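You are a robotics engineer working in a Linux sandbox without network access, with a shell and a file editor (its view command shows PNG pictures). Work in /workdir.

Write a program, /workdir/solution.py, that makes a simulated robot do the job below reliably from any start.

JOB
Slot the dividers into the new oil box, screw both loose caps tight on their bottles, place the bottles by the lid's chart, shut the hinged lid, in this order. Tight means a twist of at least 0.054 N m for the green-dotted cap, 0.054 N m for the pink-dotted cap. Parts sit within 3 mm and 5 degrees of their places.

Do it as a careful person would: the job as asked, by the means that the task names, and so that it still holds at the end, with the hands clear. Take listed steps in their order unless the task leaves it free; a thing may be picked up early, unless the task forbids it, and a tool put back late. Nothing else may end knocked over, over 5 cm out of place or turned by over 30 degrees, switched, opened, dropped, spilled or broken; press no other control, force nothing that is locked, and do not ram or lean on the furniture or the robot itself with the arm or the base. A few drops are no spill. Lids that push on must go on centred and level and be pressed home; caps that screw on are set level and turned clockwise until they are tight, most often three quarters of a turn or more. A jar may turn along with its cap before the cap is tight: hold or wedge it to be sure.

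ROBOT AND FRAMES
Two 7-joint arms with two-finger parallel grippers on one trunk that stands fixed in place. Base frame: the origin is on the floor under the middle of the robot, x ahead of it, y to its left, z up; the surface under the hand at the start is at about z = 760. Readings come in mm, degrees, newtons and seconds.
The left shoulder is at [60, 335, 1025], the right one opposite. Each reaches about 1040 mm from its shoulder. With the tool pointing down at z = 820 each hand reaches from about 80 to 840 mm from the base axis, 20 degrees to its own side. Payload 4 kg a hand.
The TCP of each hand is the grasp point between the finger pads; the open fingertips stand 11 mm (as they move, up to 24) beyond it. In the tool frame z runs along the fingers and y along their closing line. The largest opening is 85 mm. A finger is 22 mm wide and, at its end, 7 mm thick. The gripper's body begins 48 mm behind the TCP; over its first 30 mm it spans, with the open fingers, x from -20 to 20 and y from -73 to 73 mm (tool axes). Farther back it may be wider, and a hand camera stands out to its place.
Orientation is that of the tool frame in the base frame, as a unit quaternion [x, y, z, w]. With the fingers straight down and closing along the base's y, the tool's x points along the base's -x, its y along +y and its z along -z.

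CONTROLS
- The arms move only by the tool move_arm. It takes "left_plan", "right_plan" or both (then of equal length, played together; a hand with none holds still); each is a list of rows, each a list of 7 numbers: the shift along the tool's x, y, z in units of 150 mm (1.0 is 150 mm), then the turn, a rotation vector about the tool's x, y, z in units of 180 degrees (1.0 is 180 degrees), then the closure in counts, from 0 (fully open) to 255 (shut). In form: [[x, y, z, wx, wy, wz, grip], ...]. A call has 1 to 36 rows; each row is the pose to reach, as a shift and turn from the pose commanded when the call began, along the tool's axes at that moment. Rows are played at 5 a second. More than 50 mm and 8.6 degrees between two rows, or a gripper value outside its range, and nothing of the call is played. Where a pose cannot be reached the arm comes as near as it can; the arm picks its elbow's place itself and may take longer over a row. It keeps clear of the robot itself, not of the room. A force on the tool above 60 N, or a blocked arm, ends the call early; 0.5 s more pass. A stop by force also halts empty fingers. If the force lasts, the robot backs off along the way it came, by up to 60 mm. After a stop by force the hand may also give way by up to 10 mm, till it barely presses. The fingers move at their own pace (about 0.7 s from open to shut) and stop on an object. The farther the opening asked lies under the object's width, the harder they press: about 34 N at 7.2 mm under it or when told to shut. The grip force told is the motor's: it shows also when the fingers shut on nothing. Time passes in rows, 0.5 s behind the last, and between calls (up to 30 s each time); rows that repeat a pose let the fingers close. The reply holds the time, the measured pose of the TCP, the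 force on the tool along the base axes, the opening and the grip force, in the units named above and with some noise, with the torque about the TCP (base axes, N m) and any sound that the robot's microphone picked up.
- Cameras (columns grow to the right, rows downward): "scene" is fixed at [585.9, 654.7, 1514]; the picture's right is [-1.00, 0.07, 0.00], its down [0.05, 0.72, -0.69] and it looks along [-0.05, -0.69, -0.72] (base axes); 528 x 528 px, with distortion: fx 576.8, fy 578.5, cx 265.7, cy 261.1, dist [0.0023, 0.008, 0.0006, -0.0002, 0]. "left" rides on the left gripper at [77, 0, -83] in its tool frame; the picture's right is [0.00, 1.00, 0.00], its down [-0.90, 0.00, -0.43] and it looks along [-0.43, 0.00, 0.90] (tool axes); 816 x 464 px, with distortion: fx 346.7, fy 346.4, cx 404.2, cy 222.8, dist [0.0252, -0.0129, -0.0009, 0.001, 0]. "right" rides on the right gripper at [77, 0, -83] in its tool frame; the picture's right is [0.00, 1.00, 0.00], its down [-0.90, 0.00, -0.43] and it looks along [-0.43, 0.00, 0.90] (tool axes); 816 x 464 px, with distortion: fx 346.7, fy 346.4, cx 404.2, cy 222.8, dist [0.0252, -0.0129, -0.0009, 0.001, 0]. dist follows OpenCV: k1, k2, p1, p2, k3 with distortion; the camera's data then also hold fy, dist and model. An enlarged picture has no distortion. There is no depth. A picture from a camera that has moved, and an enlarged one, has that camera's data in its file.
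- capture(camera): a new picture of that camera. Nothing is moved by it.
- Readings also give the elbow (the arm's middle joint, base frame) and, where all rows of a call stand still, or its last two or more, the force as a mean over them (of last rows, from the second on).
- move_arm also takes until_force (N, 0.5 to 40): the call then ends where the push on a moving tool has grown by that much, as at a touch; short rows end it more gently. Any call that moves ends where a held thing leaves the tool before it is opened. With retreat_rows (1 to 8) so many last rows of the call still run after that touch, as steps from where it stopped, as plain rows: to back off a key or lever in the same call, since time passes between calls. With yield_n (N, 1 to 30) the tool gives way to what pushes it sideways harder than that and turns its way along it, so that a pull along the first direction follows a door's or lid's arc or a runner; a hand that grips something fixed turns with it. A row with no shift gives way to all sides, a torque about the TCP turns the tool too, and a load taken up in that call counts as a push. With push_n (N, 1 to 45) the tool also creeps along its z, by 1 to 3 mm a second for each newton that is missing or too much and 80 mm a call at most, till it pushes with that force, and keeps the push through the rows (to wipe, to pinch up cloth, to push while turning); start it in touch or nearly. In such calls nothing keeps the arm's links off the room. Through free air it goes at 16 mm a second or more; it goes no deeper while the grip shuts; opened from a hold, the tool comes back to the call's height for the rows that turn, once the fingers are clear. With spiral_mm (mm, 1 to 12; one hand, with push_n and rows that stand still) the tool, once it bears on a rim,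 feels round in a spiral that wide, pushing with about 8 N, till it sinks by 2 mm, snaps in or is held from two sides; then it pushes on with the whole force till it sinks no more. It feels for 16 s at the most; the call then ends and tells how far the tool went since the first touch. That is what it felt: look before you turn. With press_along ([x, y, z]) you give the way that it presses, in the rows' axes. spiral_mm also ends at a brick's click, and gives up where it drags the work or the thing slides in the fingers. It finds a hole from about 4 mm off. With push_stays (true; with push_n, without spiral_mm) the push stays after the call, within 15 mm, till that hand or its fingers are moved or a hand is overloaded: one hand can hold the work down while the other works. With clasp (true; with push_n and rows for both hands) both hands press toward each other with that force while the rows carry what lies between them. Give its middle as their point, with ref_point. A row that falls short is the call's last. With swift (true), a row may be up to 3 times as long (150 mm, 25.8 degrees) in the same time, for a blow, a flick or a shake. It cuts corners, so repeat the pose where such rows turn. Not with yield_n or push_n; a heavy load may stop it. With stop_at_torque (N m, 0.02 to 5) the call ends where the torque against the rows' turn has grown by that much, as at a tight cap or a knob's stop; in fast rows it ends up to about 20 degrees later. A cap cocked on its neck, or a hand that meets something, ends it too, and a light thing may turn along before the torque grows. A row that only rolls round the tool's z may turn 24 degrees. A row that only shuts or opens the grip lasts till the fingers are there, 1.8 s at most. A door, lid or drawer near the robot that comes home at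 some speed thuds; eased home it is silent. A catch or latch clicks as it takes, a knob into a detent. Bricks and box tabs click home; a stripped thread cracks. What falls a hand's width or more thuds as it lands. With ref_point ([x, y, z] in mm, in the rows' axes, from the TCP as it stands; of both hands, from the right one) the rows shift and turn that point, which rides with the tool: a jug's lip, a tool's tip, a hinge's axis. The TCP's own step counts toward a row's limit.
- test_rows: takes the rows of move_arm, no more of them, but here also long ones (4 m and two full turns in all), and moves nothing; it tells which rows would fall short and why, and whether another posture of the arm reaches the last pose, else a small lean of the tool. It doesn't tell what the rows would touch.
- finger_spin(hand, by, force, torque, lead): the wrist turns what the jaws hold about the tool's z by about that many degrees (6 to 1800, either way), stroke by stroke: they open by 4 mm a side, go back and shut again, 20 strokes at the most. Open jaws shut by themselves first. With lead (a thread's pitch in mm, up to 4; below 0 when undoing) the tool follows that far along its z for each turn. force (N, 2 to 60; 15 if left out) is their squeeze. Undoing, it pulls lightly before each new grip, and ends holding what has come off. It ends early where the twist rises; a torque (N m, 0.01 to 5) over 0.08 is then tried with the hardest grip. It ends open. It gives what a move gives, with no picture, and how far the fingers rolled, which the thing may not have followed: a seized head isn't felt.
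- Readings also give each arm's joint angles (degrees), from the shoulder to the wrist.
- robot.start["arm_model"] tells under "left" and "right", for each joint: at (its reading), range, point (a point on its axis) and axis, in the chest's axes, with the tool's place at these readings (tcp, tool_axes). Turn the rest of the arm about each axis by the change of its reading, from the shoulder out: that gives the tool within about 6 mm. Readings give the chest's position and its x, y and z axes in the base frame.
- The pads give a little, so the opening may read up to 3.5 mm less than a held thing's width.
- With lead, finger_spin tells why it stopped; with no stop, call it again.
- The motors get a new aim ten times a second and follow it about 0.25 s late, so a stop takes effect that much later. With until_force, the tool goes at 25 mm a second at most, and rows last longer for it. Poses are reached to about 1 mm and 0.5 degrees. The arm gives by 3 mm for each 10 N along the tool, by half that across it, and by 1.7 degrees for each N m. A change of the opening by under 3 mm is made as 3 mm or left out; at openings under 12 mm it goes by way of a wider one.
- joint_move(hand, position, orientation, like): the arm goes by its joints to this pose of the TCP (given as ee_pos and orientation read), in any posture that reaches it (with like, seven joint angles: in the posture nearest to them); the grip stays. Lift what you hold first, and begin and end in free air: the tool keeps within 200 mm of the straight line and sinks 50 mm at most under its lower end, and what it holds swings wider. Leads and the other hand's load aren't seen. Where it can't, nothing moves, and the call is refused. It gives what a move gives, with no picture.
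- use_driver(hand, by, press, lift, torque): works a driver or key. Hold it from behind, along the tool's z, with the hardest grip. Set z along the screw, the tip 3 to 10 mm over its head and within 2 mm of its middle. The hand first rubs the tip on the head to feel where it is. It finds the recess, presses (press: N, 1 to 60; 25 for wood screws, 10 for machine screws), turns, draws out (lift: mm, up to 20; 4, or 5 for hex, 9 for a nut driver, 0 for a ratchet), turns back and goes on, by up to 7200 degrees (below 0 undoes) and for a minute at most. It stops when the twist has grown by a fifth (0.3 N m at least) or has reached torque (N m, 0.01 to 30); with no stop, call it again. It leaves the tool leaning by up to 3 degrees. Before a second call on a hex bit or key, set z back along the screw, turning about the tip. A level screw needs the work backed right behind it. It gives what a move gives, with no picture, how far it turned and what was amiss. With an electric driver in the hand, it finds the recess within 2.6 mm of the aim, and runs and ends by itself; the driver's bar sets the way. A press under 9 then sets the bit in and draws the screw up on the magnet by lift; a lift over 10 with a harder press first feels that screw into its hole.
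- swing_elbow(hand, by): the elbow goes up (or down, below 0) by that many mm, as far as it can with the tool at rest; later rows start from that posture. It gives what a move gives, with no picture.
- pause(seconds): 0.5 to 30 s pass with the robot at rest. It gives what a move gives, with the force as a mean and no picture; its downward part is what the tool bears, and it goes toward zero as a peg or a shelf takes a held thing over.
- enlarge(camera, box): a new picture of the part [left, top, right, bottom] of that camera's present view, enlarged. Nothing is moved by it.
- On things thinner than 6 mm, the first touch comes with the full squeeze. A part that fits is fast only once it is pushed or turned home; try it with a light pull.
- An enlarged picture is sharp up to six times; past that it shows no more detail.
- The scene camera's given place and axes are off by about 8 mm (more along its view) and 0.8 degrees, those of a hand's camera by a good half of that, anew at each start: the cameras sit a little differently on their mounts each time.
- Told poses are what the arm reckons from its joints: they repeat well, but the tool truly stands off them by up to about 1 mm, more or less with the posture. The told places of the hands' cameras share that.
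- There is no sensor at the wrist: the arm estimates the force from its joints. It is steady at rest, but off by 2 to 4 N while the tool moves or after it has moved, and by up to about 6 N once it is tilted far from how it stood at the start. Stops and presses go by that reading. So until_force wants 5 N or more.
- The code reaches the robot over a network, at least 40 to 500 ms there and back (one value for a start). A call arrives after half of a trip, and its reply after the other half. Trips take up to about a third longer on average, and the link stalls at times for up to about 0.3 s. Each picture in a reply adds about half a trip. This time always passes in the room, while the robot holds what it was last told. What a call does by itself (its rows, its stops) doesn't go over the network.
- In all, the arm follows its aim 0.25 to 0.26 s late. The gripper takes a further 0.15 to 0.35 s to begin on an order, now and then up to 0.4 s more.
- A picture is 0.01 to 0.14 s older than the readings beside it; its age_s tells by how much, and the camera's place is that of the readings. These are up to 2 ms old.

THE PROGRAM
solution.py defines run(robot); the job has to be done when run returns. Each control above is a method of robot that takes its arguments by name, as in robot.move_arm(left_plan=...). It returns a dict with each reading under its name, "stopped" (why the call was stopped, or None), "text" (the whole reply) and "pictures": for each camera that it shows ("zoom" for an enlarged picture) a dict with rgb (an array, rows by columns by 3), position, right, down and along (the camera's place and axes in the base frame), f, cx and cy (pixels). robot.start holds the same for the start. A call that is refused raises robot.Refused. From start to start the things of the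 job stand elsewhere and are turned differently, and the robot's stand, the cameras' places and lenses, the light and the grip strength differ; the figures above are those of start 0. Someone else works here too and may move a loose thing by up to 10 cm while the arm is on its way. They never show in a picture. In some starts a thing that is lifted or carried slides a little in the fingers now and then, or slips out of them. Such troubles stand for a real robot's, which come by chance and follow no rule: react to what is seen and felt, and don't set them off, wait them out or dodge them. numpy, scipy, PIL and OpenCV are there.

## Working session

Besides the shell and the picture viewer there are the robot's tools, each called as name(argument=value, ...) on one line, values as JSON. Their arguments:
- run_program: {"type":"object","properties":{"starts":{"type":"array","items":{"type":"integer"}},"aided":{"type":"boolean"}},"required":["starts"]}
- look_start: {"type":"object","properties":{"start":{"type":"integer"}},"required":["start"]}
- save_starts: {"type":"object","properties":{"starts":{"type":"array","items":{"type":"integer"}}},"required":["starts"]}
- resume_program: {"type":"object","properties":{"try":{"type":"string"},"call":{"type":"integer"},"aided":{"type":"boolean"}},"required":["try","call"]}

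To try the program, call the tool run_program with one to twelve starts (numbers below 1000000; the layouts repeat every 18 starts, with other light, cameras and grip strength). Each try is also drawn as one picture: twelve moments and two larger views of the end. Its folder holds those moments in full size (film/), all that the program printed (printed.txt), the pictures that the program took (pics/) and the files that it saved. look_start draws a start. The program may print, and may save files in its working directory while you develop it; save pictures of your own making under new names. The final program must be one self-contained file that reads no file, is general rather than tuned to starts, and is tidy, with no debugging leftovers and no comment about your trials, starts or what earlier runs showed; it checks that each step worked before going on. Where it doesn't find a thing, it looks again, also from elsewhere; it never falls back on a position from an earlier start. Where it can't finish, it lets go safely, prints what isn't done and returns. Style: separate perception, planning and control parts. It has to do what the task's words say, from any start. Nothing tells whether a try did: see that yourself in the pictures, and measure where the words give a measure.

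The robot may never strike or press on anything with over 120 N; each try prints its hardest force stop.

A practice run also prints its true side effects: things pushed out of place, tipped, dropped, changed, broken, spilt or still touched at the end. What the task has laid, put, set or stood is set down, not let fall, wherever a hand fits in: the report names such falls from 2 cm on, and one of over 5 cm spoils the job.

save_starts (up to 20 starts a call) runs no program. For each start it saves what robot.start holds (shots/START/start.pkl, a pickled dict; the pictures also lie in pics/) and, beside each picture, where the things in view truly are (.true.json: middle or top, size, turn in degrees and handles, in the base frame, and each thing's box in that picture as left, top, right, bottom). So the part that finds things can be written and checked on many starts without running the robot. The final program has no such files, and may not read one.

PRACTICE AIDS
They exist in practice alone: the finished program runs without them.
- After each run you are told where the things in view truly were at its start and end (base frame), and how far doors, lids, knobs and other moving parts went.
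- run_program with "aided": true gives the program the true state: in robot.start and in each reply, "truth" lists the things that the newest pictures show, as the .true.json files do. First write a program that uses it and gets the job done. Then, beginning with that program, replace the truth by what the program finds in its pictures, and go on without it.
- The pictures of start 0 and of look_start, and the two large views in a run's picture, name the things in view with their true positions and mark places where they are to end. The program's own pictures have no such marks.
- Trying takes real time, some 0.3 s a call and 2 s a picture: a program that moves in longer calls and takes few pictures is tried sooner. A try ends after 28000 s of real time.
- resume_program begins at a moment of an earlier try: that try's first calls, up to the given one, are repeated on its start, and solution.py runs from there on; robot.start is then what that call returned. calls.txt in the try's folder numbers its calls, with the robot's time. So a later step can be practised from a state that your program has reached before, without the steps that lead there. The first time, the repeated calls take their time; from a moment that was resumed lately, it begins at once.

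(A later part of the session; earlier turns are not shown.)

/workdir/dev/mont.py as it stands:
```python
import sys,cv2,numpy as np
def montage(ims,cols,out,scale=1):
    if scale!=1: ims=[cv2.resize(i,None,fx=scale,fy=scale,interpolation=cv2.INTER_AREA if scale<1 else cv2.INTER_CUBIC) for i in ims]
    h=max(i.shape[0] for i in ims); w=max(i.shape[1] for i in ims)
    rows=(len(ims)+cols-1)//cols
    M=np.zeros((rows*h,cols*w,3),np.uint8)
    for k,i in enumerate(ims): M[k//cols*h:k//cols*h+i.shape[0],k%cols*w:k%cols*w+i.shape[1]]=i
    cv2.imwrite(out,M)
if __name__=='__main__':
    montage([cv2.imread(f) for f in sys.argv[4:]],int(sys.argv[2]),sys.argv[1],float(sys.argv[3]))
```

```bash
cd /workdir && cat solution.py | tail -60 && ls shots/0 shots/0/pics && cat shots/0/pics/*scene*.true.json | head -150
```

```text
class Arm:
    def __init__(s,robot,h,side=None,g=0):
        s.robot,s.h=robot,h; s.g=g; s.side=side if side is not None else (-180 if h=='left' else 180); s.sync(robot.start)
    def sync(s,r):
        s.r=r; s.p=np.array(r[s.h+'_ee_pos'],float); s.R=Rot.from_quat(r[s.h+'_orientation']).as_matrix()
        y=s.R[:,1]; s.side+=wrap(np.degrees(np.arctan2(y[0],-y[1]))-s.side)
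        z=Rz(-s.side)@s.R[:,2]; s.lean=np.degrees(np.arctan2(z[0],-z[2]))
    def show(s,tag,r):
        s.sync(r); h=s.h
        extra=[l for l in r['text'].split('\n') if not l.startswith(('left','right','time_s','chest'))]
        print(h[0],tag,'->',r[h+'_ee_pos'],'%.1f %.1f'%(s.side,s.lean),'F',r[h+'_force'],'T',r[h+'_wrist_torque'],'w',r[h+'_gripper_width'],r[h+'_finger_force'],'J',np.round(r[h+'_joint angles']).astype(int).tolist(),'t',r['time_s'],r['stopped'] or '',extra or '')
        return r
    def go(s,p,side=None,lean=None,w=None,step=35,hold=0,**kw):
        p=np.array(p,float); side=s.side if side is None else side; lean=s.lean if lean is None else lean
        if w is not None: s.g=counts(w)
        err=Rot.from_matrix(att(s.side,s.lean).T@s.R).as_rotvec()
        n=int(max(1,np.ceil(np.linalg.norm(p-s.p)/step),np.ceil(np.hypot(side-s.side,lean-s.lean)/(20 if abs(lean)<2 and abs(s.lean)<2 and np.linalg.norm(p-s.p)<4 else 8))))
        rows=[]
        for k in range(1,n+1):
            u=k/n; R=att(s.side+u*(side-s.side),s.lean+u*(lean-s.lean))@Rot.from_rotvec((1-u)*err).as_matrix()
            rows.append([*(s.R.T@(p-s.p)*u/150),*(Rot.from_matrix(s.R.T@R).as_rotvec(degrees=True)/180),s.g])
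        rows+=[rows[-1]]*hold; s.side=side
        return s.show('go %s'%p.round(1),s.robot.move_arm(**{s.h+'_plan':[[float(x) for x in q] for q in rows]},**kw))
    def rows(s,rows,**kw):
        s.side-=rows[-1][5]/2
        return s.show('rows %s'%kw,s.robot.move_arm(**{s.h+'_plan':[[float(x) for x in (*np.array(q[:3])/150,*np.array(q[3:6])/180,s.g)] for q in rows]},**kw))
    def fine(s,p,side,lean,n=2,**kw):
        s.go(p,side,lean,**kw)
        for k in range(n):
            if np.linalg.norm(s.p-p)<0.3: break
            s.go(p,side,lean)
    def grip(s,w):
        s.g=counts(w); return s.show('grip %s'%w,s.robot.move_arm(**{s.h+'_plan':[[0,0,0,0,0,0,s.g]]}))
def truth(r,*keys):
    for t in r.get('truth',[]):
        if any(k in t['name'] for k in keys): print('   TRUE',t['name'],t['centre'],t.get('yaw'),t.get('tilt'),t.get('foot_top_z'),t.get('now',''),{k:v for k,v in t.items() if k not in ('name','centre','yaw','tilt','foot_top_z','box','size','now','handles','moves','axis','pivot','shut_open')} or '')
def zoom_at(robot,cam,pic,P,half):
    d=np.array(P,float)-pic['position']
    u=pic['cx']+pic['f']*d@pic['right']/(d@pic['along']); v=pic['cy']+pic['f']*d@pic['down']/(d@pic['along'])
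    h,w=pic['rgb'].shape[:2]; hv=half*h/w
    return robot.enlarge(camera=cam,box=[int(u-half),int(v-hv),int(u+half),int(v+hv)])
def run(robot):
    L,R=Arm(robot,'left',side=-150,g=255),Arm(robot,'right',side=150)
    print(robot.start['text'])
    L.show('pause',robot.pause(seconds=1))
    L.show('pause',robot.pause(seconds=1))
    L.rows([[0]*6]*3)
    L.grip(30)
    L.show('pause',robot.pause(seconds=1))
    L.rows([[0]*6]*3)
    L.rows([[0,0,0,0,0,-10]]*3)
    L.rows([[0,0,0,0,0,-15*j] for j in range(1,6)])
    print(L.r['text'])
    L.go([541.5,160,838],L.side,0)
    L.go([541.5,160,838],150,0)
    truth(L.grip(0),'pink','rose')
    for k in range(16):
        truth(L.rows([[0,0,0,0,0,5*j] for j in (1,2,3,4,4,4)],push_n=15 if k<10 else 25 if k<13 else 35),'pink','rose')
    L.show('pause',robot.pause(seconds=1))
    L.rows([[0]*6]*3)
shots/0:
pics
start.pkl

shots/0/pics:
000_left.json
000_left.png
000_left.true.json
000_right.json
000_right.png
000_right.true.json
000_scene.json
000_scene.png
000_scene.true.json
{"time_s": 0.0, "things": [{"name": "long divider", "centre": [660.0, -215.0, 785.0], "size": [122.0, 3.0, 32.0], "yaw": -90.0, "tilt": 0, "foot_top_z": [769.0, 801.0], "box": [194, 175, 198, 228]}, {"name": "short divider", "centre": [560.0, -215.0, 785.0], "size": [113.0, 3.0, 32.0], "yaw": -90.0, "tilt": 180, "foot_top_z": [769.0, 801.0], "box": [245, 175, 250, 224]}, {"name": "long divider", "centre": [610.0, -215.0, 785.0], "size": [122.0, 3.0, 32.0], "yaw": -90.0, "tilt": 0, "foot_top_z": [769.0, 801.0], "box": [220, 175, 224, 227]}, {"name": "short divider", "centre": [510.0, -215.0, 785.0], "size": [113.0, 3.0, 32.0], "yaw": -90.0, "tilt": 180, "foot_top_z": [769.0, 801.0], "box": [271, 174, 276, 222]}, {"name": "patchouli oil bottle", "centre": [600.0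, 163.0, 799.0], "size": [25.0, 25.0, 60.0], "yaw": -115.0, "tilt": 0, "foot_top_z": [769.0, 829.0], "box": [224, 340, 242, 375]}, {"name": "lime oil bottle", "centre": [540.0, 105.0, 797.0], "size": [25.0, 25.0, 56.0], "yaw": -78.0, "tilt": 0, "foot_top_z": [769.0, 825.0], "box": [262, 310, 279, 341]}, {"name": "clove oil bottle", "centre": [660.0, 105.0, 799.0], "size": [25.0, 25.0, 60.0], "yaw": -91.0, "tilt": 0, "foot_top_z": [769.0, 829.0], "box": [184, 312, 202, 345]}, {"name": "jasmine oil bottle", "centre": [660.0, 221.0, 799.0], "size": [25.0, 25.0, 60.0], "yaw": -104.0, "tilt": 0, "foot_top_z": [769.0, 829.0], "box": [182, 378, 202, 413]}, {"name": "chamomile oil bottle", "centre": [608.0, 297.0, 773.0], "size": [25.0, 25.0, 60.0], "yaw": -6.0, "tilt": 90, "foot_top_z": [755.0, 790.0], "box": [222, 428, 242, 477]}, {"name": "rose oil bottle", "centre": [540.0, 159.0, 797.0], "size": [25.0, 25.0, 56.0], "yaw": -80.0, "tilt": 0, "foot_top_z": [769.0, 825.0], "box": [265, 340, 282, 371]}, {"name": "pepper oil bottle", "centre": [600.0, 101.0, 799.0], "size": [25.0, 25.0, 60.0], "yaw": -93.0, "tilt": 0, "foot_top_z": [769.0, 829.0], "box": [223, 308, 240, 341]}, {"name": "mandarin oil bottle", "centre": [544.0, 299.0, 772.0], "size": [25.0, 25.0, 60.0], "yaw": 173.0, "tilt": 90, "foot_top_z": [755.0, 790.0], "box": [269, 427, 288, 475]}, {"name": "juniper oil bottle", "centre": [660.0, 159.0, 799.0], "size": [25.0, 25.0, 60.0], "yaw": -69.0, "tilt": 0, "foot_top_z": [769.0, 829.0], "box": [183, 341, 202, 376]}, {"name": "green-dotted cap", "centre": [432.0, 130.0, 770.0], "size": [21.0, 20.0, 17.0], "yaw": -97.0, "tilt": 92, "foot_top_z": [755.0, 784.0], "box": [334, 337, 347, 351]}, {"name": "pink-dotted cap", "centre": [495.0, 183.0, 778.0], "size": [21.0, 20.0,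 17.0], "yaw": -113.0, "tilt": 0, "foot_top_z": [769.0, 786.0], "box": [297, 364, 312, 382]}, {"name": "hinged lid", "centre": [703.0, -20.0, 868.0], "handles": [[709.0, -20.0, 936.0]], "moves": "turns", "axis": [0.0, 1.0, 0.0], "pivot": [656.0, -20.0, 813.0], "now": 108.0, "shut_open": [0.0, 108.0], "box": [131, 181, 196, 298]}]}
```

View /workdir/start0/pics/000_scene.png

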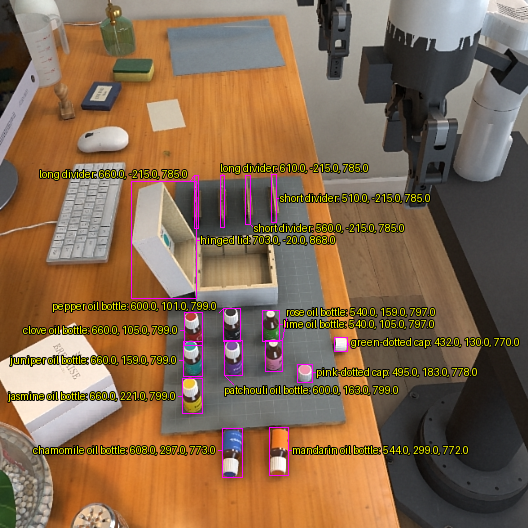

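```bash
cd /workdir && cat dev/meas.py && ls runs/002_start0/pics runs/003_start0/pics runs/004_start0/pics | head -120; cat runs/008_start0/printed.txt | cut -c1-260 | tail -70
```

```text
import pickle,cv2,numpy as np
from scipy.spatial.transform import Rotation as Rot
from scipy.optimize import least_squares
from scipy.ndimage import map_coordinates
log=dict(pickle.load(open('runs/003_start0/log.pkl','rb')))
class V:
    def __init__(s,r):
        p=list(r['pictures'].values())[0]; s.p=p; s.rgb=p['rgb']
        s.R=np.c_[p['right'],p['down'],p['along']]; u,_,vt=np.linalg.svd(s.R); s.R=u@vt
        s.t=np.array(p['position']); s.f=p['f']; s.fy=p.get('fy',p['f']); s.d=np.array(p.get('dist',np.zeros(5)))
        s.img=cv2.GaussianBlur(s.rgb.astype(np.float32),(0,0),0.7)
    def pose(s,m): return s.R@Rot.from_rotvec(m[3:6],degrees=True).as_matrix(), s.t+s.R@m[:3]
    def proj(s,P,m):
        R,t=s.pose(m); q=(P-t)@R; x=q[:,0]/q[:,2]; y=q[:,1]/q[:,2]; r2=x*x+y*y; k1,k2,p1,p2,k3=s.d
        k=1+k1*r2+k2*r2*r2
        return np.c_[s.p['cx']+s.f*(x*k+2*p1*x*y+p2*(r2+2*x*x)), s.p['cy']+s.fy*(y*k+p1*(r2+2*y*y)+2*p2*x*y)]
    def hit(s,uv,z,m):
        R,t=s.pose(m); d=R@np.array([(uv[0]-s.p['cx'])/s.f,(uv[1]-s.p['cy'])/s.fy,1]); return t+d*(z-t[2])/d[2]
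    def ortho(s,m,z,x0,x1,y0,y1,k):
        X,Y=np.meshgrid(np.arange(x1,x0,-1/k),np.arange(y1,y0,-1/k),indexing='ij')
        uv=s.proj(np.c_[X.ravel(),Y.ravel(),np.full(X.size,z)],m).astype(np.float32).reshape(*X.shape,2)
        return cv2.remap(s.rgb,uv,None,cv2.INTER_LINEAR)
views={k:V(r) for k,r in log.items() if k[0]=='v'}
if __name__=='__main__':
    for k,v in views.items():
        if 'z' not in k: print(k,v.t,list(log[k].keys()))
    # hand-picked rim corners: FL(+y front) FR BL BR
    obs=[('v1_z0',(657,10),(-1,1)),('v1_z0',(209,12),(-1,-1)),('v3_z0',(712,229),(-1,1)),('v3_z0',(172,286),(1,-1)),
         ('v7_z0',(157,725-459),(-1,1)),('v7_z0',(698,711-459),(1,-1)),('v5_z1',(868-816,1258-918),(-1,-1)),('v2_z0',(134,1267-918),(1,-1)),('v2_z0',(761,1266-918),(1,1)),('v6_z1',(1007-816,238),(1,-1))]
    def res(p):
        m=p[:6]; out=[]
        for k,uv,(a,b) in obs: out+=list(views[k].proj(np.array([[p[6]+a*p[9],p[7]+b*p[10],p[8]]]),m)[0]-uv)
        return np.r_[out,m[:3]/4,m[3:]/.5]
    r=least_squares(res,[0,0,0,0,0,0,590,-20,813,66,62]); print(r.x.round(2),r.fun.round(1))
    m=r.x[:6]
    cv2.imwrite('tmp/a.png',views['v0'].ortho(m,769,420,720,-330,300,2.5)[...,::-1])
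runs/002_start0/pics:
000_left.json
000_left.png
000_right.json
000_right.png
000_scene.json
000_scene.png
003_right.json
003_right.png
004_zoom.json
004_zoom.png
007_right.json
007_right.png
009_right.json
009_right.png
011_right.json
011_right.png
012_zoom.json
012_zoom.png
015_right.json
015_right.png
019_left.json
019_left.png
020_zoom.json
020_zoom.png
022_left.json
022_left.png
025_left.json
025_left.png
026_zoom.json
026_zoom.png
027_zoom.json
027_zoom.png
028_zoom.json
028_zoom.png
029_zoom.json
029_zoom.png

runs/003_start0/pics:
000_left.json
000_left.png
000_right.json
000_right.png
000_scene.json
000_scene.png
003_zoom.json
003_zoom.png
006_zoom.json
006_zoom.png
009_zoom.json
009_zoom.png
010_right.json
010_right.png
012_zoom.json
012_zoom.png
013_right.json
013_right.png
016_zoom.json
016_zoom.png
017_right.json
017_right.png
019_zoom.json
019_zoom.png
020_right.json
020_right.png
024_right.json
024_right.png
025_zoom.json
025_zoom.png
027_right.json
027_right.png
028_zoom.json
028_zoom.png
029_zoom.json
029_zoom.png
030_zoom.json
030_zoom.png
032_zoom.json
032_zoom.png
034_right.json
034_right.png
035_zoom.json
035_zoom.png
036_zoom.json
036_zoom.png
039_right.json
039_right.png
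040_zoom.json
040_zoom.png
042_right.json
042_right.png
043_zoom.json
043_zoom.png
046_right.json
046_right.png
047_zoom.json
047_zoom.png
048_zoom.json
048_zoom.png
050_right.json
050_right.png
051_zoom.json
051_zoom.png
052_zoom.json
052_zoom.png
055_right.json
055_right.png
056_zoom.json
056_zoom.png
058_right.json
058_right.png
059_zoom.json
059_zoom.png
062_right.json
062_right.png
063_zoom.json
063_zoom.png
064_zoom.json
064_zoom.png

left_gripper_width: 30.4
left_finger_force: 0.2
left_joint angles: [26.8, 40.4, 12.3, 92.0, -10.8, 48.6, 54.4]
left_elbow: [307.0, 211.8, 1345.0]
right_ee_pos: [401.7, -250.5, 999.9]
right_orientation: [0.258, 0.966, 0.0, -0.004]
right_force: [2.2, 0.1, 1.2]
right_wrist_torque: [0.21, 0.28, 0.12]
right_gripper_width: 12.0
right_finger_force: 0.2
right_joint angles: [-20.2, 12.7, -39.7, 104.4, 8.5, 66.4, 127.8]
right_elbow: [140.1, -366.9, 1436.0]
left joints allow a turn about the tool's z of: [180.0, -270.0]
chest position: [-0.1, 0.0, 1024.8]
chest axes: [[1.0, 0.0, 0.0], [0.0, 1.0, 0.0], [0.0, 0.0, 1.0]]
l go [541.5 160.  838. ] -> [541.4, 160.1, 838.6] -64.9 -0.5 F [-0.3, -1.0, -2.2] T [0.12, 0.03, 0.02] w 30.4 0.2 J [27, 40, 13, 90, -10, 52, 54] t 157.2  
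l go [541.5 160.  838. ] -> [541.4, 159.6, 837.3] 150.3 -0.4 F [0.9, -0.9, -2.2] T [0.16, 0.23, 0.24] w 30.4 0.0 J [57, 61, 76, 92, -61, 76, -123] t 161.3  
l grip 0 -> [541.4, 159.8, 837.3] 150.2 -0.4 F [1.0, -1.2, -1.7] T [0.15, 0.21, 0.24] w 20.5 34.0 J [57, 61, 76, 92, -61, 76, -123] t 162.8  
   TRUE rose oil bottle [542.0, 160.0, 797.0] -85.0 1 [769.0, 826.0]  
   TRUE pink-dotted cap [542.0, 159.0, 822.0] -54.0 1 [813.0, 831.0]  
l rows {'push_n': 15} -> [542.6, 159.7, 836.7] 129.8 -0.7 F [-3.8, -1.2, 15.4] T [0.29, -0.18, 0.1] w 20.5 33.5 J [56, 58, 72, 92, -58, 73, -104] t 164.8  
   TRUE rose oil bottle [543.0, 160.0, 797.0] -87.0 1 [769.0, 825.0]  
   TRUE pink-dotted cap [543.0, 159.0, 821.0] -75.0 1 [813.0, 830.0]  
l rows {'push_n': 15} -> [543.0, 159.8, 836.5] 110.1 -0.6 F [-2.7, -0.5, 15.8] T [0.26, -0.22, 0.06] w 20.5 34.6 J [55, 56, 68, 92, -55, 70, -86] t 166.7  
   TRUE rose oil bottle [544.0, 160.0, 797.0] -87.0 1 [769.0, 825.0]  
   TRUE pink-dotted cap [544.0, 159.0, 821.0] -95.0 1 [812.0, 830.0]  
l rows {'push_n': 15} -> [542.9, 159.9, 836.3] 90.4 -0.4 F [-1.0, -1.1, 14.1] T [0.18, 0.13, 0.15] w 20.5 34.1 J [54, 54, 64, 92, -52, 67, -68] t 168.6  
   TRUE rose oil bottle [544.0, 160.0, 797.0] -88.0 1 [769.0, 825.0]  
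   TRUE pink-dotted cap [544.0, 159.0, 821.0] -115.0 1 [812.0, 830.0]  
l rows {'push_n': 15} -> [543.4, 159.6, 836.0] 70.3 -0.3 F [-2.1, -1.3, 16.4] T [0.12, 0.02, 0.03] w 20.5 33.8 J [52, 52, 59, 92, -48, 65, -51] t 170.6  
   TRUE rose oil bottle [544.0, 159.0, 797.0] -88.0 1 [769.0, 825.0]  
   TRUE pink-dotted cap [544.0, 159.0, 821.0] -135.0 1 [812.0, 830.0]  
l rows {'push_n': 15} -> [543.5, 159.5, 835.9] 50.2 0.1 F [-1.1, -0.1, 15.8] T [0.04, -0.01, 0.07] w 20.5 33.0 J [50, 49, 54, 92, -44, 62, -34] t 172.5  
   TRUE rose oil bottle [544.0, 159.0, 797.0] -89.0 0 [769.0, 825.0]  
   TRUE pink-dotted cap [544.0, 159.0, 821.0] -155.0 1 [812.0, 830.0]  
l rows {'push_n': 15} -> [543.7, 159.6, 835.7] 30.3 0.3 F [-2.0, 0.4, 14.6] T [-0.03, 0.02, 0.07] w 20.5 34.3 J [47, 47, 48, 92, -40, 59, -17] t 174.4  
   TRUE rose oil bottle [544.0, 159.0, 797.0] -89.0 0 [769.0, 825.0]  
   TRUE pink-dotted cap [544.0, 159.0, 821.0] -175.0 0 [812.0, 829.0]  
l rows {'push_n': 15} -> [544.2, 159.7, 835.5] 10.1 0.6 F [-1.3, -1.0, 14.9] T [0.22, 0.04, 0.15] w 20.5 34.0 J [44, 45, 43, 92, -36, 57, 0] t 176.3  
   TRUE rose oil bottle [545.0, 159.0, 797.0] -90.0 0 [769.0, 825.0]  
   TRUE pink-dotted cap [545.0, 159.0, 821.0] 165.0 0 [812.0, 829.0]  
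l rows {'push_n': 15} -> [543.9, 159.4, 835.3] -10.1 0.8 F [-1.2, 1.3, 15.9] T [-0.04, -0.18, 0.07] w 20.5 34.0 J [42, 44, 37, 92, -31, 54, 16] t 178.3  
   TRUE rose oil bottle [544.0, 159.0, 797.0] -90.0 0 [769.0, 825.0]  
   TRUE pink-dotted cap [544.0, 159.0, 820.0] 144.0 0 [812.0, 829.0]  
l rows {'push_n': 15} -> [544.1, 158.5, 835.1] -29.7 0.8 F [1.1, -0.4, 13.6] T [0.07, 0.33, 0.18] w 20.5 34.0 J [39, 42, 32, 91, -26, 53, 32] t 180.2  
   TRUE rose oil bottle [545.0, 159.0, 797.0] -91.0 1 [769.0, 825.0]  
   TRUE pink-dotted cap [545.0, 158.0, 820.0] 125.0 1 [811.0, 829.0]  
l rows {'push_n': 15} -> [544.1, 158.6, 834.9] -49.9 0.9 F [-0.5, -0.1, 14.7] T [-0.01, 0.08, 0.11] w 20.5 33.9 J [35, 41, 26, 91, -22, 52, 49] t 182.1  
   TRUE rose oil bottle [545.0, 159.0, 797.0] -91.0 1 [769.0, 825.0]  
   TRUE pink-dotted cap [545.0, 158.0, 820.0] 104.0 1 [811.0, 829.0]  
l rows {'push_n': 25} -> [544.6, 158.0, 832.0] -70.0 0.8 F [-4.3, -1.0, 24.3] T [0.28, -0.11, 0.3] w 20.0 33.9 J [31, 41, 20, 91, -17, 50, 65] t 184.1  
   TRUE rose oil bottle [545.0, 158.0, 797.0] -92.0 1 [768.0, 825.0]  
   TRUE pink-dotted cap [545.0, 158.0, 820.0] 77.0 1 [811.0, 829.0]  
l rows {'push_n': 25} -> [544.9, 157.7, 831.8] -90.1 0.5 F [-2.3, -0.7, 24.6] T [0.22, 0.14, -0.04] w 20.0 34.0 J [28, 40, 13, 91, -12, 49, 80] t 186.0  
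   TRUE rose oil bottle [546.0, 158.0, 797.0] -96.0 1 [769.0, 825.0]  
   TRUE pink-dotted cap [546.0, 158.0, 820.0] 56.0 1 [811.0, 829.0]  
l rows {'push_n': 25} -> [546.1, 157.3, 831.7] -109.9 0.5 F [-2.2, 0.7, 24.6] T [-0.12, 0.13, 0.25] w 20.0 34.2 J [24, 40, 7, 91, -7, 49, 96] t 187.9  
   TRUE rose oil bottle [547.0, 157.0, 797.0] -109.0 1 [769.0, 825.0]  
   TRUE pink-dotted cap [547.0, 157.0, 820.0] 37.0 1 [811.0, 828.0]  
l rows {'push_n': 35} -> [546.6, 156.6, 828.9] -129.7 -0.3 F [-4.4, 1.2, 35.3] T [0.11, 0.18, 0.04] w 20.0 34.1 J [20, 40, 1, 90, -1, 48, 112] t 189.9  
   TRUE rose oil bottle [548.0, 157.0, 797.0] -126.0 0 [769.0, 825.0]  
   TRUE pink-dotted cap [548.0, 157.0, 820.0] 20.0 1 [811.0, 828.0]  
l rows {'push_n': 35} -> [546.9, 156.1, 828.9] -149.8 -0.8 F [-1.9, 0.2, 34.4] T [0.08, 0.32, 0.02] w 20.5 33.9 J [16, 41, -5, 90, 4, 48, 127] t 191.8  
   TRUE rose oil bottle [548.0, 156.0, 797.0] -144.0 0 [769.0, 825.0]  
   TRUE pink-dotted cap [548.0, 156.0, 820.0] 1.0 0 [811.0, 828.0]  
l rows {'push_n': 35} -> [547.7, 156.2, 828.7] -170.1 -1.3 F [-3.1, -1.8, 35.1] T [0.33, 0.03, 0.15] w 20.5 33.6 J [13, 41, -11, 90, 10, 48, 143] t 193.7  
   TRUE rose oil bottle [549.0, 156.0, 797.0] -163.0 0 [769.0, 825.0]  
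   TRUE pink-dotted cap [549.0, 156.0, 820.0] -18.0 0 [811.0, 828.0]  
l pause -> [548.0, 156.2, 828.7] -170.1 -1.3 F [-2.6, -2.0, 34.9] T [0.34, 0.0, 0.14] w 20.5 33.5 J [13, 41, -11, 90, 10, 48, 143] t 195.4  
l rows {} -> [548.2, 156.2, 828.6] -170.1 -1.4 F [-2.4, -2.1, 34.8] T [0.35, -0.02, 0.13] w 20.5 33.3 J [13, 41, -11, 90, 10, 48, 143] t 196.8  
```

```bash
cd /workdir && tail -8 runs/008_start0/calls.txt | cut -c1-200; python3 -c "
import pickle
s=pickle.load(open('shots/0/start.pkl','rb'))
print(s.keys()); import pprint; pprint.pprint(s['arm_model']['left'],width=200)
"; grep -n "fall short" -r runs/*/printed.txt | cut -c1-600 | head
```

```text
114 184.1 s move_arm
115 186.0 s move_arm
116 187.9 s move_arm
117 189.9 s move_arm
118 191.8 s move_arm
119 193.7 s move_arm
120 195.4 s pause
121 196.8 s move_arm
dict_keys(['stopped', 'text', 'time_s', 'left_ee_pos', 'left_orientation', 'left_force', 'left_wrist_torque', 'left_gripper_width', 'left_finger_force', 'left_joint angles', 'left_elbow', 'right_ee_pos', 'right_orientation', 'right_force', 'right_wrist_torque', 'right_gripper_width', 'right_finger_force', 'right_joint angles', 'right_elbow', 'chest position', 'chest axes', 'pictures', 'arm_model'])
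{'at': [4.33, 9.74, -19.64, 75.43, 3.31, 95.43, 156.59],
 'axis': [[0.0, 0.0, -1.0], [0.0754, 0.9972, 0.0], [0.1687, -0.0128, 0.9856], [0.4014, 0.9141, -0.0569], [0.9137, -0.3954, 0.0938], [0.3971, 0.9178, 0.0006], [-0.0005, 0.0008, -1.0]],
 'point': [[60.0, 330.0, -128.4], [60.4, 335.4, 0.0], [96.4, 339.0, 207.3], [129.3, 330.5, 415.1], [317.2, 242.3, 435.0], [413.9, 200.2, 444.9], [413.7, 200.2, 277.5]],
 'range': [[-175.0, 175.0], [-126.0, 126.0], [-175.0, 175.0], [2.0, 145.0], [-175.0, 175.0], [-117.0, 117.0], [-175.0, 175.0]],
 'slides': [False, False, False, False, False, False, False],
 'tcp': [413.7, 200.3, 135.4],
 'tool_axes': [[-1.0, -0.0002, 0.0005], [-0.0002, 1.0, 0.0008], [-0.0005, 0.0008, -1.0]]}
runs/007_start0/printed.txt:86:{'stopped': None, 'text': 'right hand would fall short: row 1 (row 1: joint 4 at its end (1 is at the shoulder); short by 222.0 mm and 0.0 degrees; no clear posture reaches the last pose from here)', 'right hand would fall short': 'row 1 (row 1: joint 4 at its end (1 is at the shoulder); short by 222.0 mm and 0.0 degrees; no clear posture reaches the last pose from here)', 'truth': [{'name': 'long divider', 'centre': [590.0, -2.0, 790.0], 'size': [122.0, 3.0, 32.0], 'yaw': 0.0, 'tilt': 0, 'foot_top_z': [774.0, 806.0]}, {'name': 'short divider', 'centre': [610.0, 
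```

```bash
cd /workdir && python3 dev/mont.py tmp/a.png 2 1 runs/002_start0/pics/019_left.png runs/002_start0/pics/022_left.png runs/002_start0/pics/025_left.png runs/002_start0/pics/020_zoom.png runs/003_start0/pics/010_right.png runs/003_start0/pics/013_right.png
```

```text
(no output)
```

View /workdir/tmp/a.png

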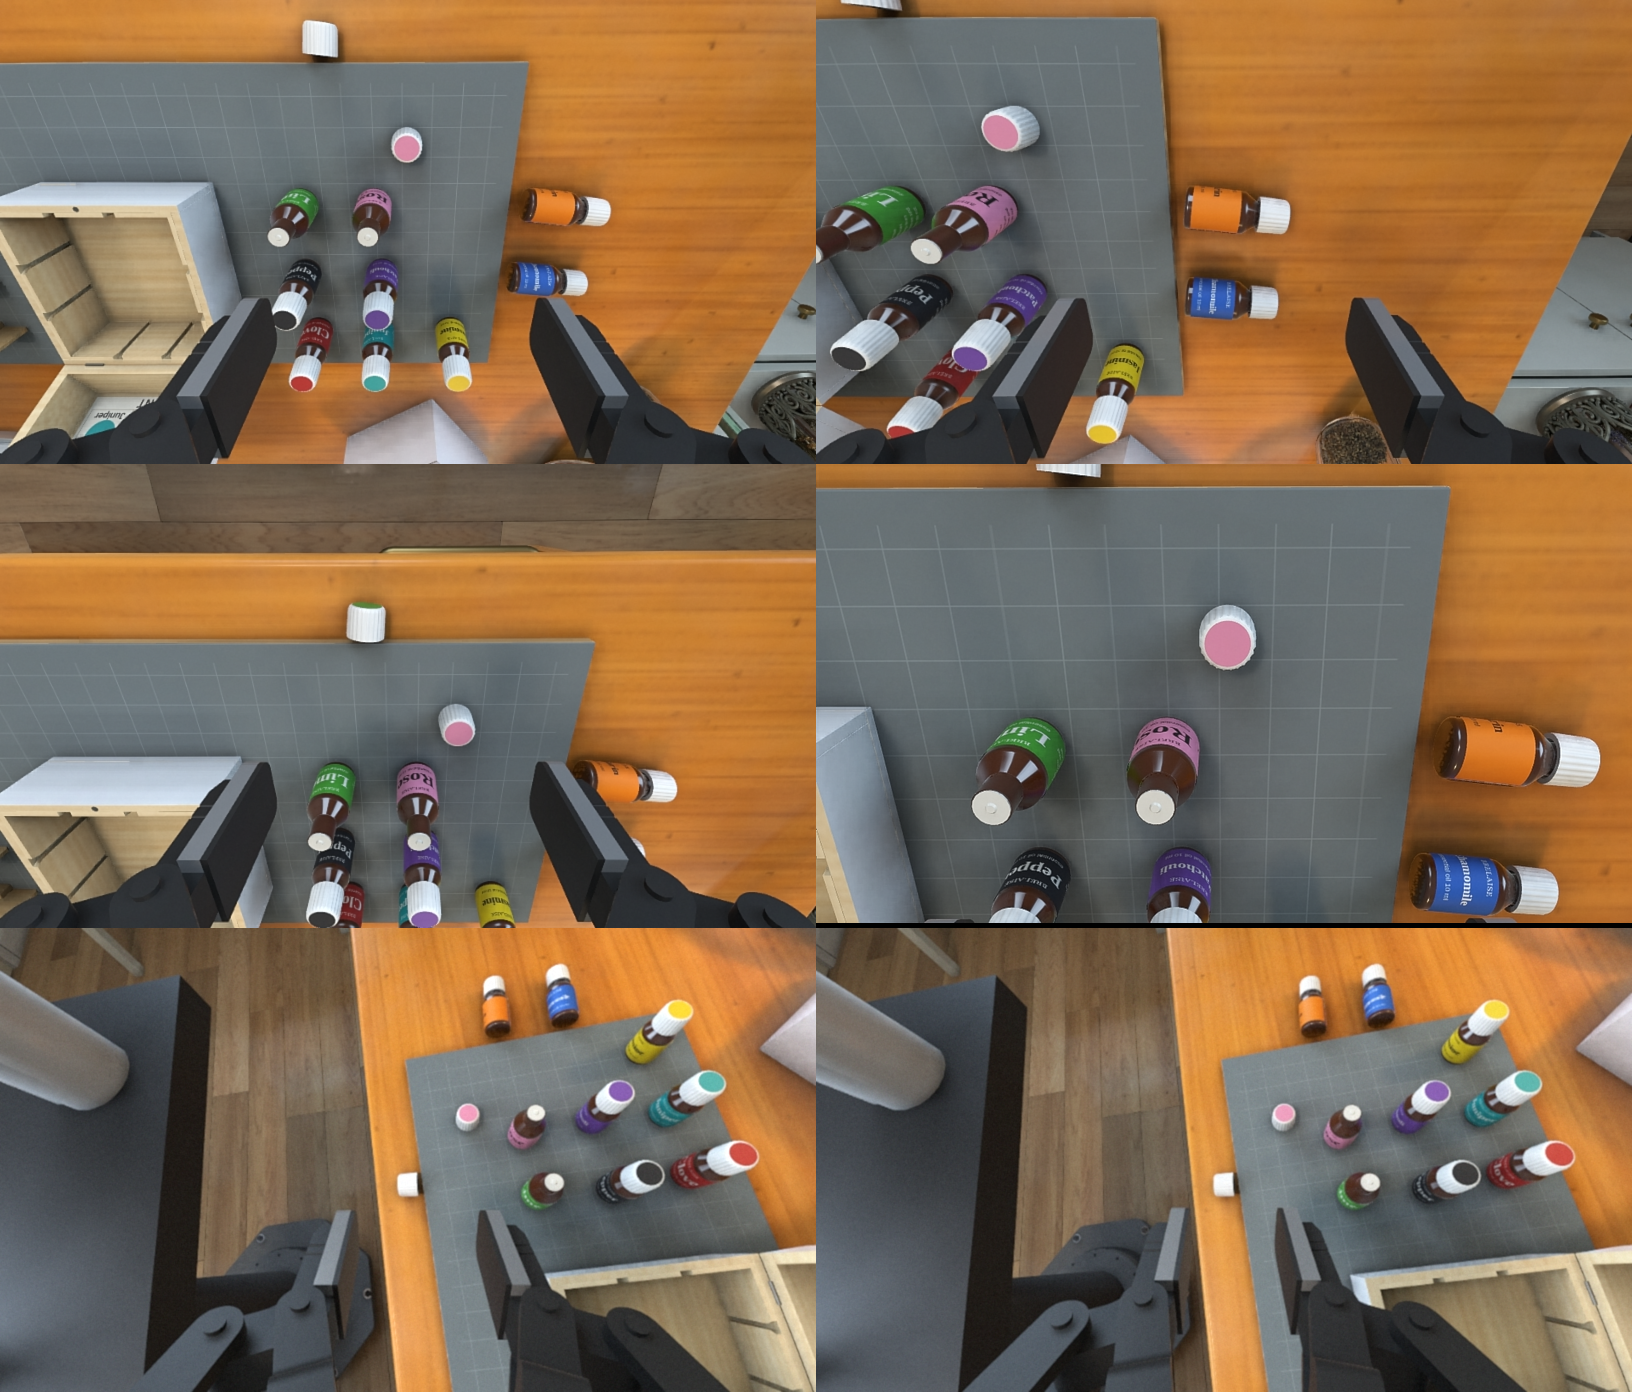

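```bash
cd /workdir && mkdir -p src && cat > dev/ctl.py <<'EOF'
import numpy as np, pickle, time
from scipy.spatial.transform import Rotation
def turn(axis, degrees):
    return Rotation.from_euler(axis, degrees, degrees=True).as_matrix()
def wrap(a): return (a+180)%360-180
def attitude(side, lean): return turn('z',side)@turn('y',-lean)@np.diag([1.,-1,-1])
def rotvec(R): return Rotation.from_matrix(R).as_rotvec(degrees=True)
def rotmat(v): return Rotation.from_rotvec(v,degrees=True).as_matrix()
UP=np.array([0,0,1.])
class Arm:
    def __init__(s,robot,name,side=None,grip=85):
        s.robot,s.name=robot,name
        s.opening=grip
        s.side=side if side is not None else (-180 if name=='left' else 180)
        s.reply=robot.start; s.verbose=True
        s.forget()
    def read(s,key): return np.array(s.reply[s.name+'_'+key],float)
    def measured(s): return s.read('ee_pos'),Rotation.from_quat(s.read('orientation')).as_matrix()
    def forget(s):
        s.p,s.R=s.measured(); s.var_p,s.var_R=100.,10.
        s.side+=wrap(np.degrees(np.arctan2(s.R[0,1],-s.R[1,1]))-s.side)
        z=turn('z',-s.side)@s.R[:,2]; s.lean=np.degrees(np.arctan2(z[0],-z[2]))
    def rows(s,poses,opening):
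        g=float(np.clip(255*(1-opening/85),0,255))
        return [[*map(float,s.R.T@(p-s.p)/150),*map(float,rotvec(s.R.T@attitude(a,b))/180),g] for p,a,b in poses]
    def steps(s,goals,shift=45,angle=8,roll=22):
        out=[]; p0,a0,b0=s.p,s.side,s.lean
        for p,a,b in goals:
            p=np.array(p,float); d=np.linalg.norm(p-p0)
            pure=d<1 and abs(b)<1 and abs(b0)<1
            n=int(max(1,np.ceil(d/shift),np.ceil(np.hypot(a-a0,b-b0)/(roll if pure else angle))))
            out+=[(p0+(p-p0)*k/n,a0+(a-a0)*k/n,b0+(b-b0)*k/n) for k in range(1,n+1)]
            p0,a0,b0=p,a,b
        return out
    def play(s,poses,**options):
        r=s.reply=s.robot.move_arm(**{s.name+'_plan':s.rows(poses,s.opening)},**options)
        p,a,b=poses[-1]; R=attitude(a,b); d=np.linalg.norm(p-s.p); turned=np.linalg.norm(rotvec(s.R.T@R))>1
        mp,mR=s.measured(); e=rotvec(mR@R.T); s.err=(mp-p,e)
        if r['stopped'] or 'push_n' in options or np.linalg.norm(mp-p)>3 or np.linalg.norm(e)>2:
            if not r['stopped']: s.side=a
            s.forget(); ok=False
        else:
            s.side,s.lean,s.p,s.R=a,b,p,R; ok=True
            if d>0.3 or turned:
                s.var_p+=(d*np.radians(1))**2*s.var_R+0.002
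                k=s.var_p/(s.var_p+0.16); s.p=p+k*(mp-p); s.var_p*=1-k
            if turned:
                s.var_R+=0.001; k=s.var_R/(s.var_R+0.09); s.R=rotmat(k*e)@R; s.var_R*=1-k
        if s.verbose:
            h=s.name; extra=[l for l in r['text'].split('\n') if not l.startswith(('left','right','time_s','chest'))]
            print(h[0],p.round(1),'%.0f %.0f'%(a,b),options or '','e',(mp-p).round(1),e.round(1),'F',r[h+'_force'],'w',r[h+'_gripper_width'],round(r[h+'_finger_force']),'J',np.round(r[h+'_joint angles']).astype(int).tolist(),'t',r['time_s'],r['stopped'] or '',extra or '')
        return ok
    def follow(s,goals,opening=None,hold=0,shift=45,angle=8,roll=22,**options):
        if opening is not None: s.opening=opening
        poses=s.steps(goals,shift,angle,roll); poses+=poses[-1:]*hold
        while poses:
            n=1
            while n<min(36,len(poses)) and abs(poses[n][1]-s.side)+abs(poses[n][2]-s.lean)<175: n+=1
            ok=s.play(poses[:n],**options); poses=poses[n:]
            if s.reply['stopped']: return False
        return ok
    def go(s,p=None,side=None,lean=None,**kw):
        return s.follow([(s.p if p is None else p,s.side if side is None else side,s.lean if lean is None else lean)],**kw)
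    def grip(s,opening):
        s.opening=opening
        r=s.reply=s.robot.move_arm(**{s.name+'_plan':[[0,0,0,0,0,0,float(np.clip(255*(1-opening/85),0,255))]]})
        if s.verbose: print(s.name[0],'grip',opening,'->',r[s.name+'_gripper_width'],r[s.name+'_finger_force'],'F',r[s.name+'_force'],r['stopped'] or '')
        return r[s.name+'_gripper_width']
    def test(s,goals):
        r=s.robot.test_rows(**{s.name+'_plan':s.rows(s.steps(goals,200,30,30),s.opening)})
        return r['text']
def things(r): return {t['name']:t for t in r['truth']}
def truth(r,*keys):
    for t in r.get('truth',[]):
        if any(k in t['name'] for k in keys): print('   TRUE',t['name'],t['centre'],t.get('yaw'),t.get('tilt'),t.get('foot_top_z'),t.get('now',''))
EOF
cat dev/ctl.py > solution.py; cat >> solution.py <<'EOF'
def run(robot):
    L=Arm(robot,'left',side=-170,grip=0)
    def regrip(side):
        L.grip(32); L.go(L.p+25*UP,lean=0)
        c=things(L.reply)['pink-dotted cap']['centre']
        L.go([c[0],c[1],845],lean=0); L.go(side=side); L.go([c[0],c[1],838]); L.grip(0); truth(L.reply,'pink','rose')
    for push,thr in [(15,.03),(15,.06),(15,.1),(15,.15),(25,.06),(25,.1),(25,.15),(25,.2),(35,.15),(35,.2),(35,.3)]:
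        regrip(30)
        L.go(hold=4,push_n=push)
        L.go(side=L.side-24,roll=2,angle=2,push_n=push,stop_at_torque=thr); truth(L.reply,'pink','rose'); print('   T',L.read('wrist_torque'),L.side)
    L.grip(32); L.go(L.p+80*UP,lean=0)
    for thr in (.02,.04,.06,.1):
        L.go(side=60)
        L.go(side=0,roll=4,stop_at_torque=thr)
EOF
```

```text
(no output)
```

resume_program(try="008_start0", call=121, aided=true)

```text
start 0: the program ran to its end; ended at 340 s after 99 calls; force stops 0; side effects: none; picture: runs/009_start0/film.png
truly, at the start (base frame, mm): long divider middle [660.0, -215.0, 785.0], turned -90.0 degrees; short divider middle [560.0, -215.0, 785.0], turned -90.0 degrees; long divider middle [610.0, -215.0, 785.0], turned -90.0 degrees; short divider middle [510.0, -215.0, 785.0], turned -90.0 degrees; patchouli oil bottle middle [600.0, 163.0, 799.0], turned -115.0 degrees; lime oil bottle middle [540.0, 105.0, 797.0], turned -78.0 degrees; clove oil bottle middle [660.0, 105.0, 799.0], turned -91.0 degrees; jasmine oil bottle middle [660.0, 221.0, 799.0], turned -104.0 degrees; chamomile oil bottle middle [608.0, 297.0, 773.0], turned -6.0 degrees; rose oil bottle middle [540.0, 159.0, 797.0], turned -80.0 degrees; pepper oil bottle middle [600.0, 101.0, 799.0], turned -93.0 degrees; mandarin oil bottle middle [544.0, 299.0, 772.0], turned 173.0 degrees; juniper oil bottle middle [660.0, 159.0, 799.0], turned -69.0 degrees; green-dotted cap middle [432.0, 130.0, 770.0], turned -97.0 degrees; pink-dotted cap middle [495.0, 183.0, 778.0], turned -113.0 degrees; hinged lid middle [703.0, -20.0, 868.0], turned to 108.0 degrees (shut 0.0, open 108.0)
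truly, at the end (base frame, mm): long divider middle [590.0, -2.0, 790.0], turned 0.0 degrees; short divider middle [610.0, -21.0, 790.0], turned -90.0 degrees; long divider middle [590.0, -39.0, 790.0], turned 0.0 degrees; short divider middle [570.0, -20.0, 790.0], turned -90.0 degrees; patchouli oil bottle middle [601.0, 163.0, 799.0], turned -115.0 degrees; lime oil bottle middle [541.0, 105.0, 797.0], turned -78.0 degrees; clove oil bottle middle [661.0, 105.0, 799.0], turned -91.0 degrees; jasmine oil bottle middle [661.0, 221.0, 799.0], turned -104.0 degrees; chamomile oil bottle middle [608.0, 297.0, 773.0], turned -6.0 degrees; rose oil bottle middle [565.0, 158.0, 797.0], turned 136.0 degrees; pepper oil bottle middle [601.0, 101.0, 799.0], turned -93.0 degrees; mandarin oil bottle middle [544.0, 299.0, 772.0], turned 173.0 degrees; juniper oil bottle middle [661.0, 159.0, 799.0], turned -69.0 degrees; green-dotted cap middle [432.0, 130.0, 770.0], turned -97.0 degrees; pink-dotted cap middle [565.0, 158.0, 820.0], turned -78.0 degrees; hinged lid middle [703.0, -21.0, 868.0], turned to 108.0 degrees (shut 0.0, open 108.0)
truly, parts that move: hinged lid turns from 0 (shut) to 108 (open) degrees: 108 at the start, 108 to 108 on the way, 108 at the end
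0.6  
l grip 0 -> 20.5 33.9 F [-0.7, -1.6, -0.8] 
   TRUE rose oil bottle [562.0, 158.0, 797.0] 155.0 0 [769.0, 825.0] 
   TRUE pink-dotted cap [562.0, 158.0, 820.0] -59.0 0 [811.0, 829.0] 
l [561.9 158.3 838.1] 30 0 {'push_n': 35} e [ 1.5  0.5 -8.4] [-0.2 -0.5 -0.2] F [-4.1, -0.6, 23.9] w 20.7 34 J [55, 63, 76, 88, -62, 78, -3] t 313.9  
l [563.4 158.8 829.7] 6 0 {'push_n': 35, 'stop_at_torque': 0.3} e [ 2.5 -0.6 -0.9] [ 0.1 -0.2  0.2] F [-2.8, 1.5, 33.4] w 20.5 34 J [54, 61, 71, 87, -59, 74, 18] t 318.2  
   TRUE rose oil bottle [565.0, 158.0, 797.0] 136.0 1 [769.0, 825.0] 
   TRUE pink-dotted cap [565.0, 158.0, 820.0] -78.0 1 [811.0, 829.0] 
   T [0.07 0.23 0.11] 5.959774344135752
l grip 32 -> 32.4 0.0 F [-1.4, -1.2, -2.3] 
l [565.9 158.2 908.8] 6 0  e [ -3.5   0.1 -20.7] [ 0.2  0.6 -0.1] F [-0.9, -1.7, -1.8] w 32.4 0 J [54, 56, 73, 83, -53, 81, 15] t 321.6  
l [562.4 158.3 888.1] 60 -1  e [-0.3 -0.2 -0.2] [-0.2 -0.2 -0.1] F [-0.7, -0.7, -1.6] w 32.4 0 J [56, 62, 84, 84, -62, 88, -34] t 323.2  
l [562.1 158.1 887.9] 0 -1 {'stop_at_torque': 0.02} e [ 0.6  0.3 -0.1] [0.  0.5 0.1] F [0.0, -1.6, -1.4] w 32.4 0 J [54, 56, 74, 83, -54, 82, 21] t 326.9  
l [562.4 158.3 887.8] 60 -1  e [ 0.1 -0.7 -0. ] [ 0.  -0.2  0.1] F [-0.1, -0.2, -2.1] w 32.4 0 J [56, 63, 85, 84, -63, 89, -34] t 328.7  
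l [562.4 158.  887.8] 0 -1 {'stop_at_torque': 0.04} e [ 0.7  0.7 -0.1] [0.  0.  0.1] F [-0.1, -1.8, -1.2] w 32.4 0 J [54, 57, 76, 83, -55, 82, 22] t 332.4  
l [562.6 158.2 887.8] 60 -1  e [ 0.1 -0.  -0.7] [ 0.1 -0.1  0. ] F [-1.2, -1.7, -0.9] w 32.4 0 J [56, 64, 87, 84, -64, 90, -33] t 334.1  
l [562.6 158.2 887.6] 0 -1 {'stop_at_torque': 0.06} e [ 0.3  0.1 -0.1] [ 0.2 -0.1 32.5] F [-1.2, -0.2, -1.1] w 32.4 0 J [55, 61, 82, 83, -60, 87, -8] t 336.9 stopped in row 8 (left hand): the torque grew by the amount asked; the commanded pose is now the measured one ['stopped in row 8 (left hand): the torque grew by the amount asked; the commanded pose is now the measured one']
l [562.9 158.3 887.5] 60 -0  e [-0.1 -0.5 -0.4] [0.1 0.  0.5] F [-0.4, -1.3, -1.8] w 32.4 0 J [56, 65, 88, 84, -65, 91, -33] t 338.1  
l [562.8 157.8 887.1] 0 -0 {'stop_at_torque': 0.1} e [ 0.3  0.2 -0. ] [ 0.1  0.1 44.7] F [0.6, -0.9, -1.8] w 32.4 0 J [56, 63, 86, 83, -63, 90, -18] t 340.1 stopped in row 5 (left hand): the torque grew by the amount asked; the commanded pose is now the measured one ['stopped in row 5 (left hand): the torque grew by the amount asked; the commanded pose is now the measured one']
```

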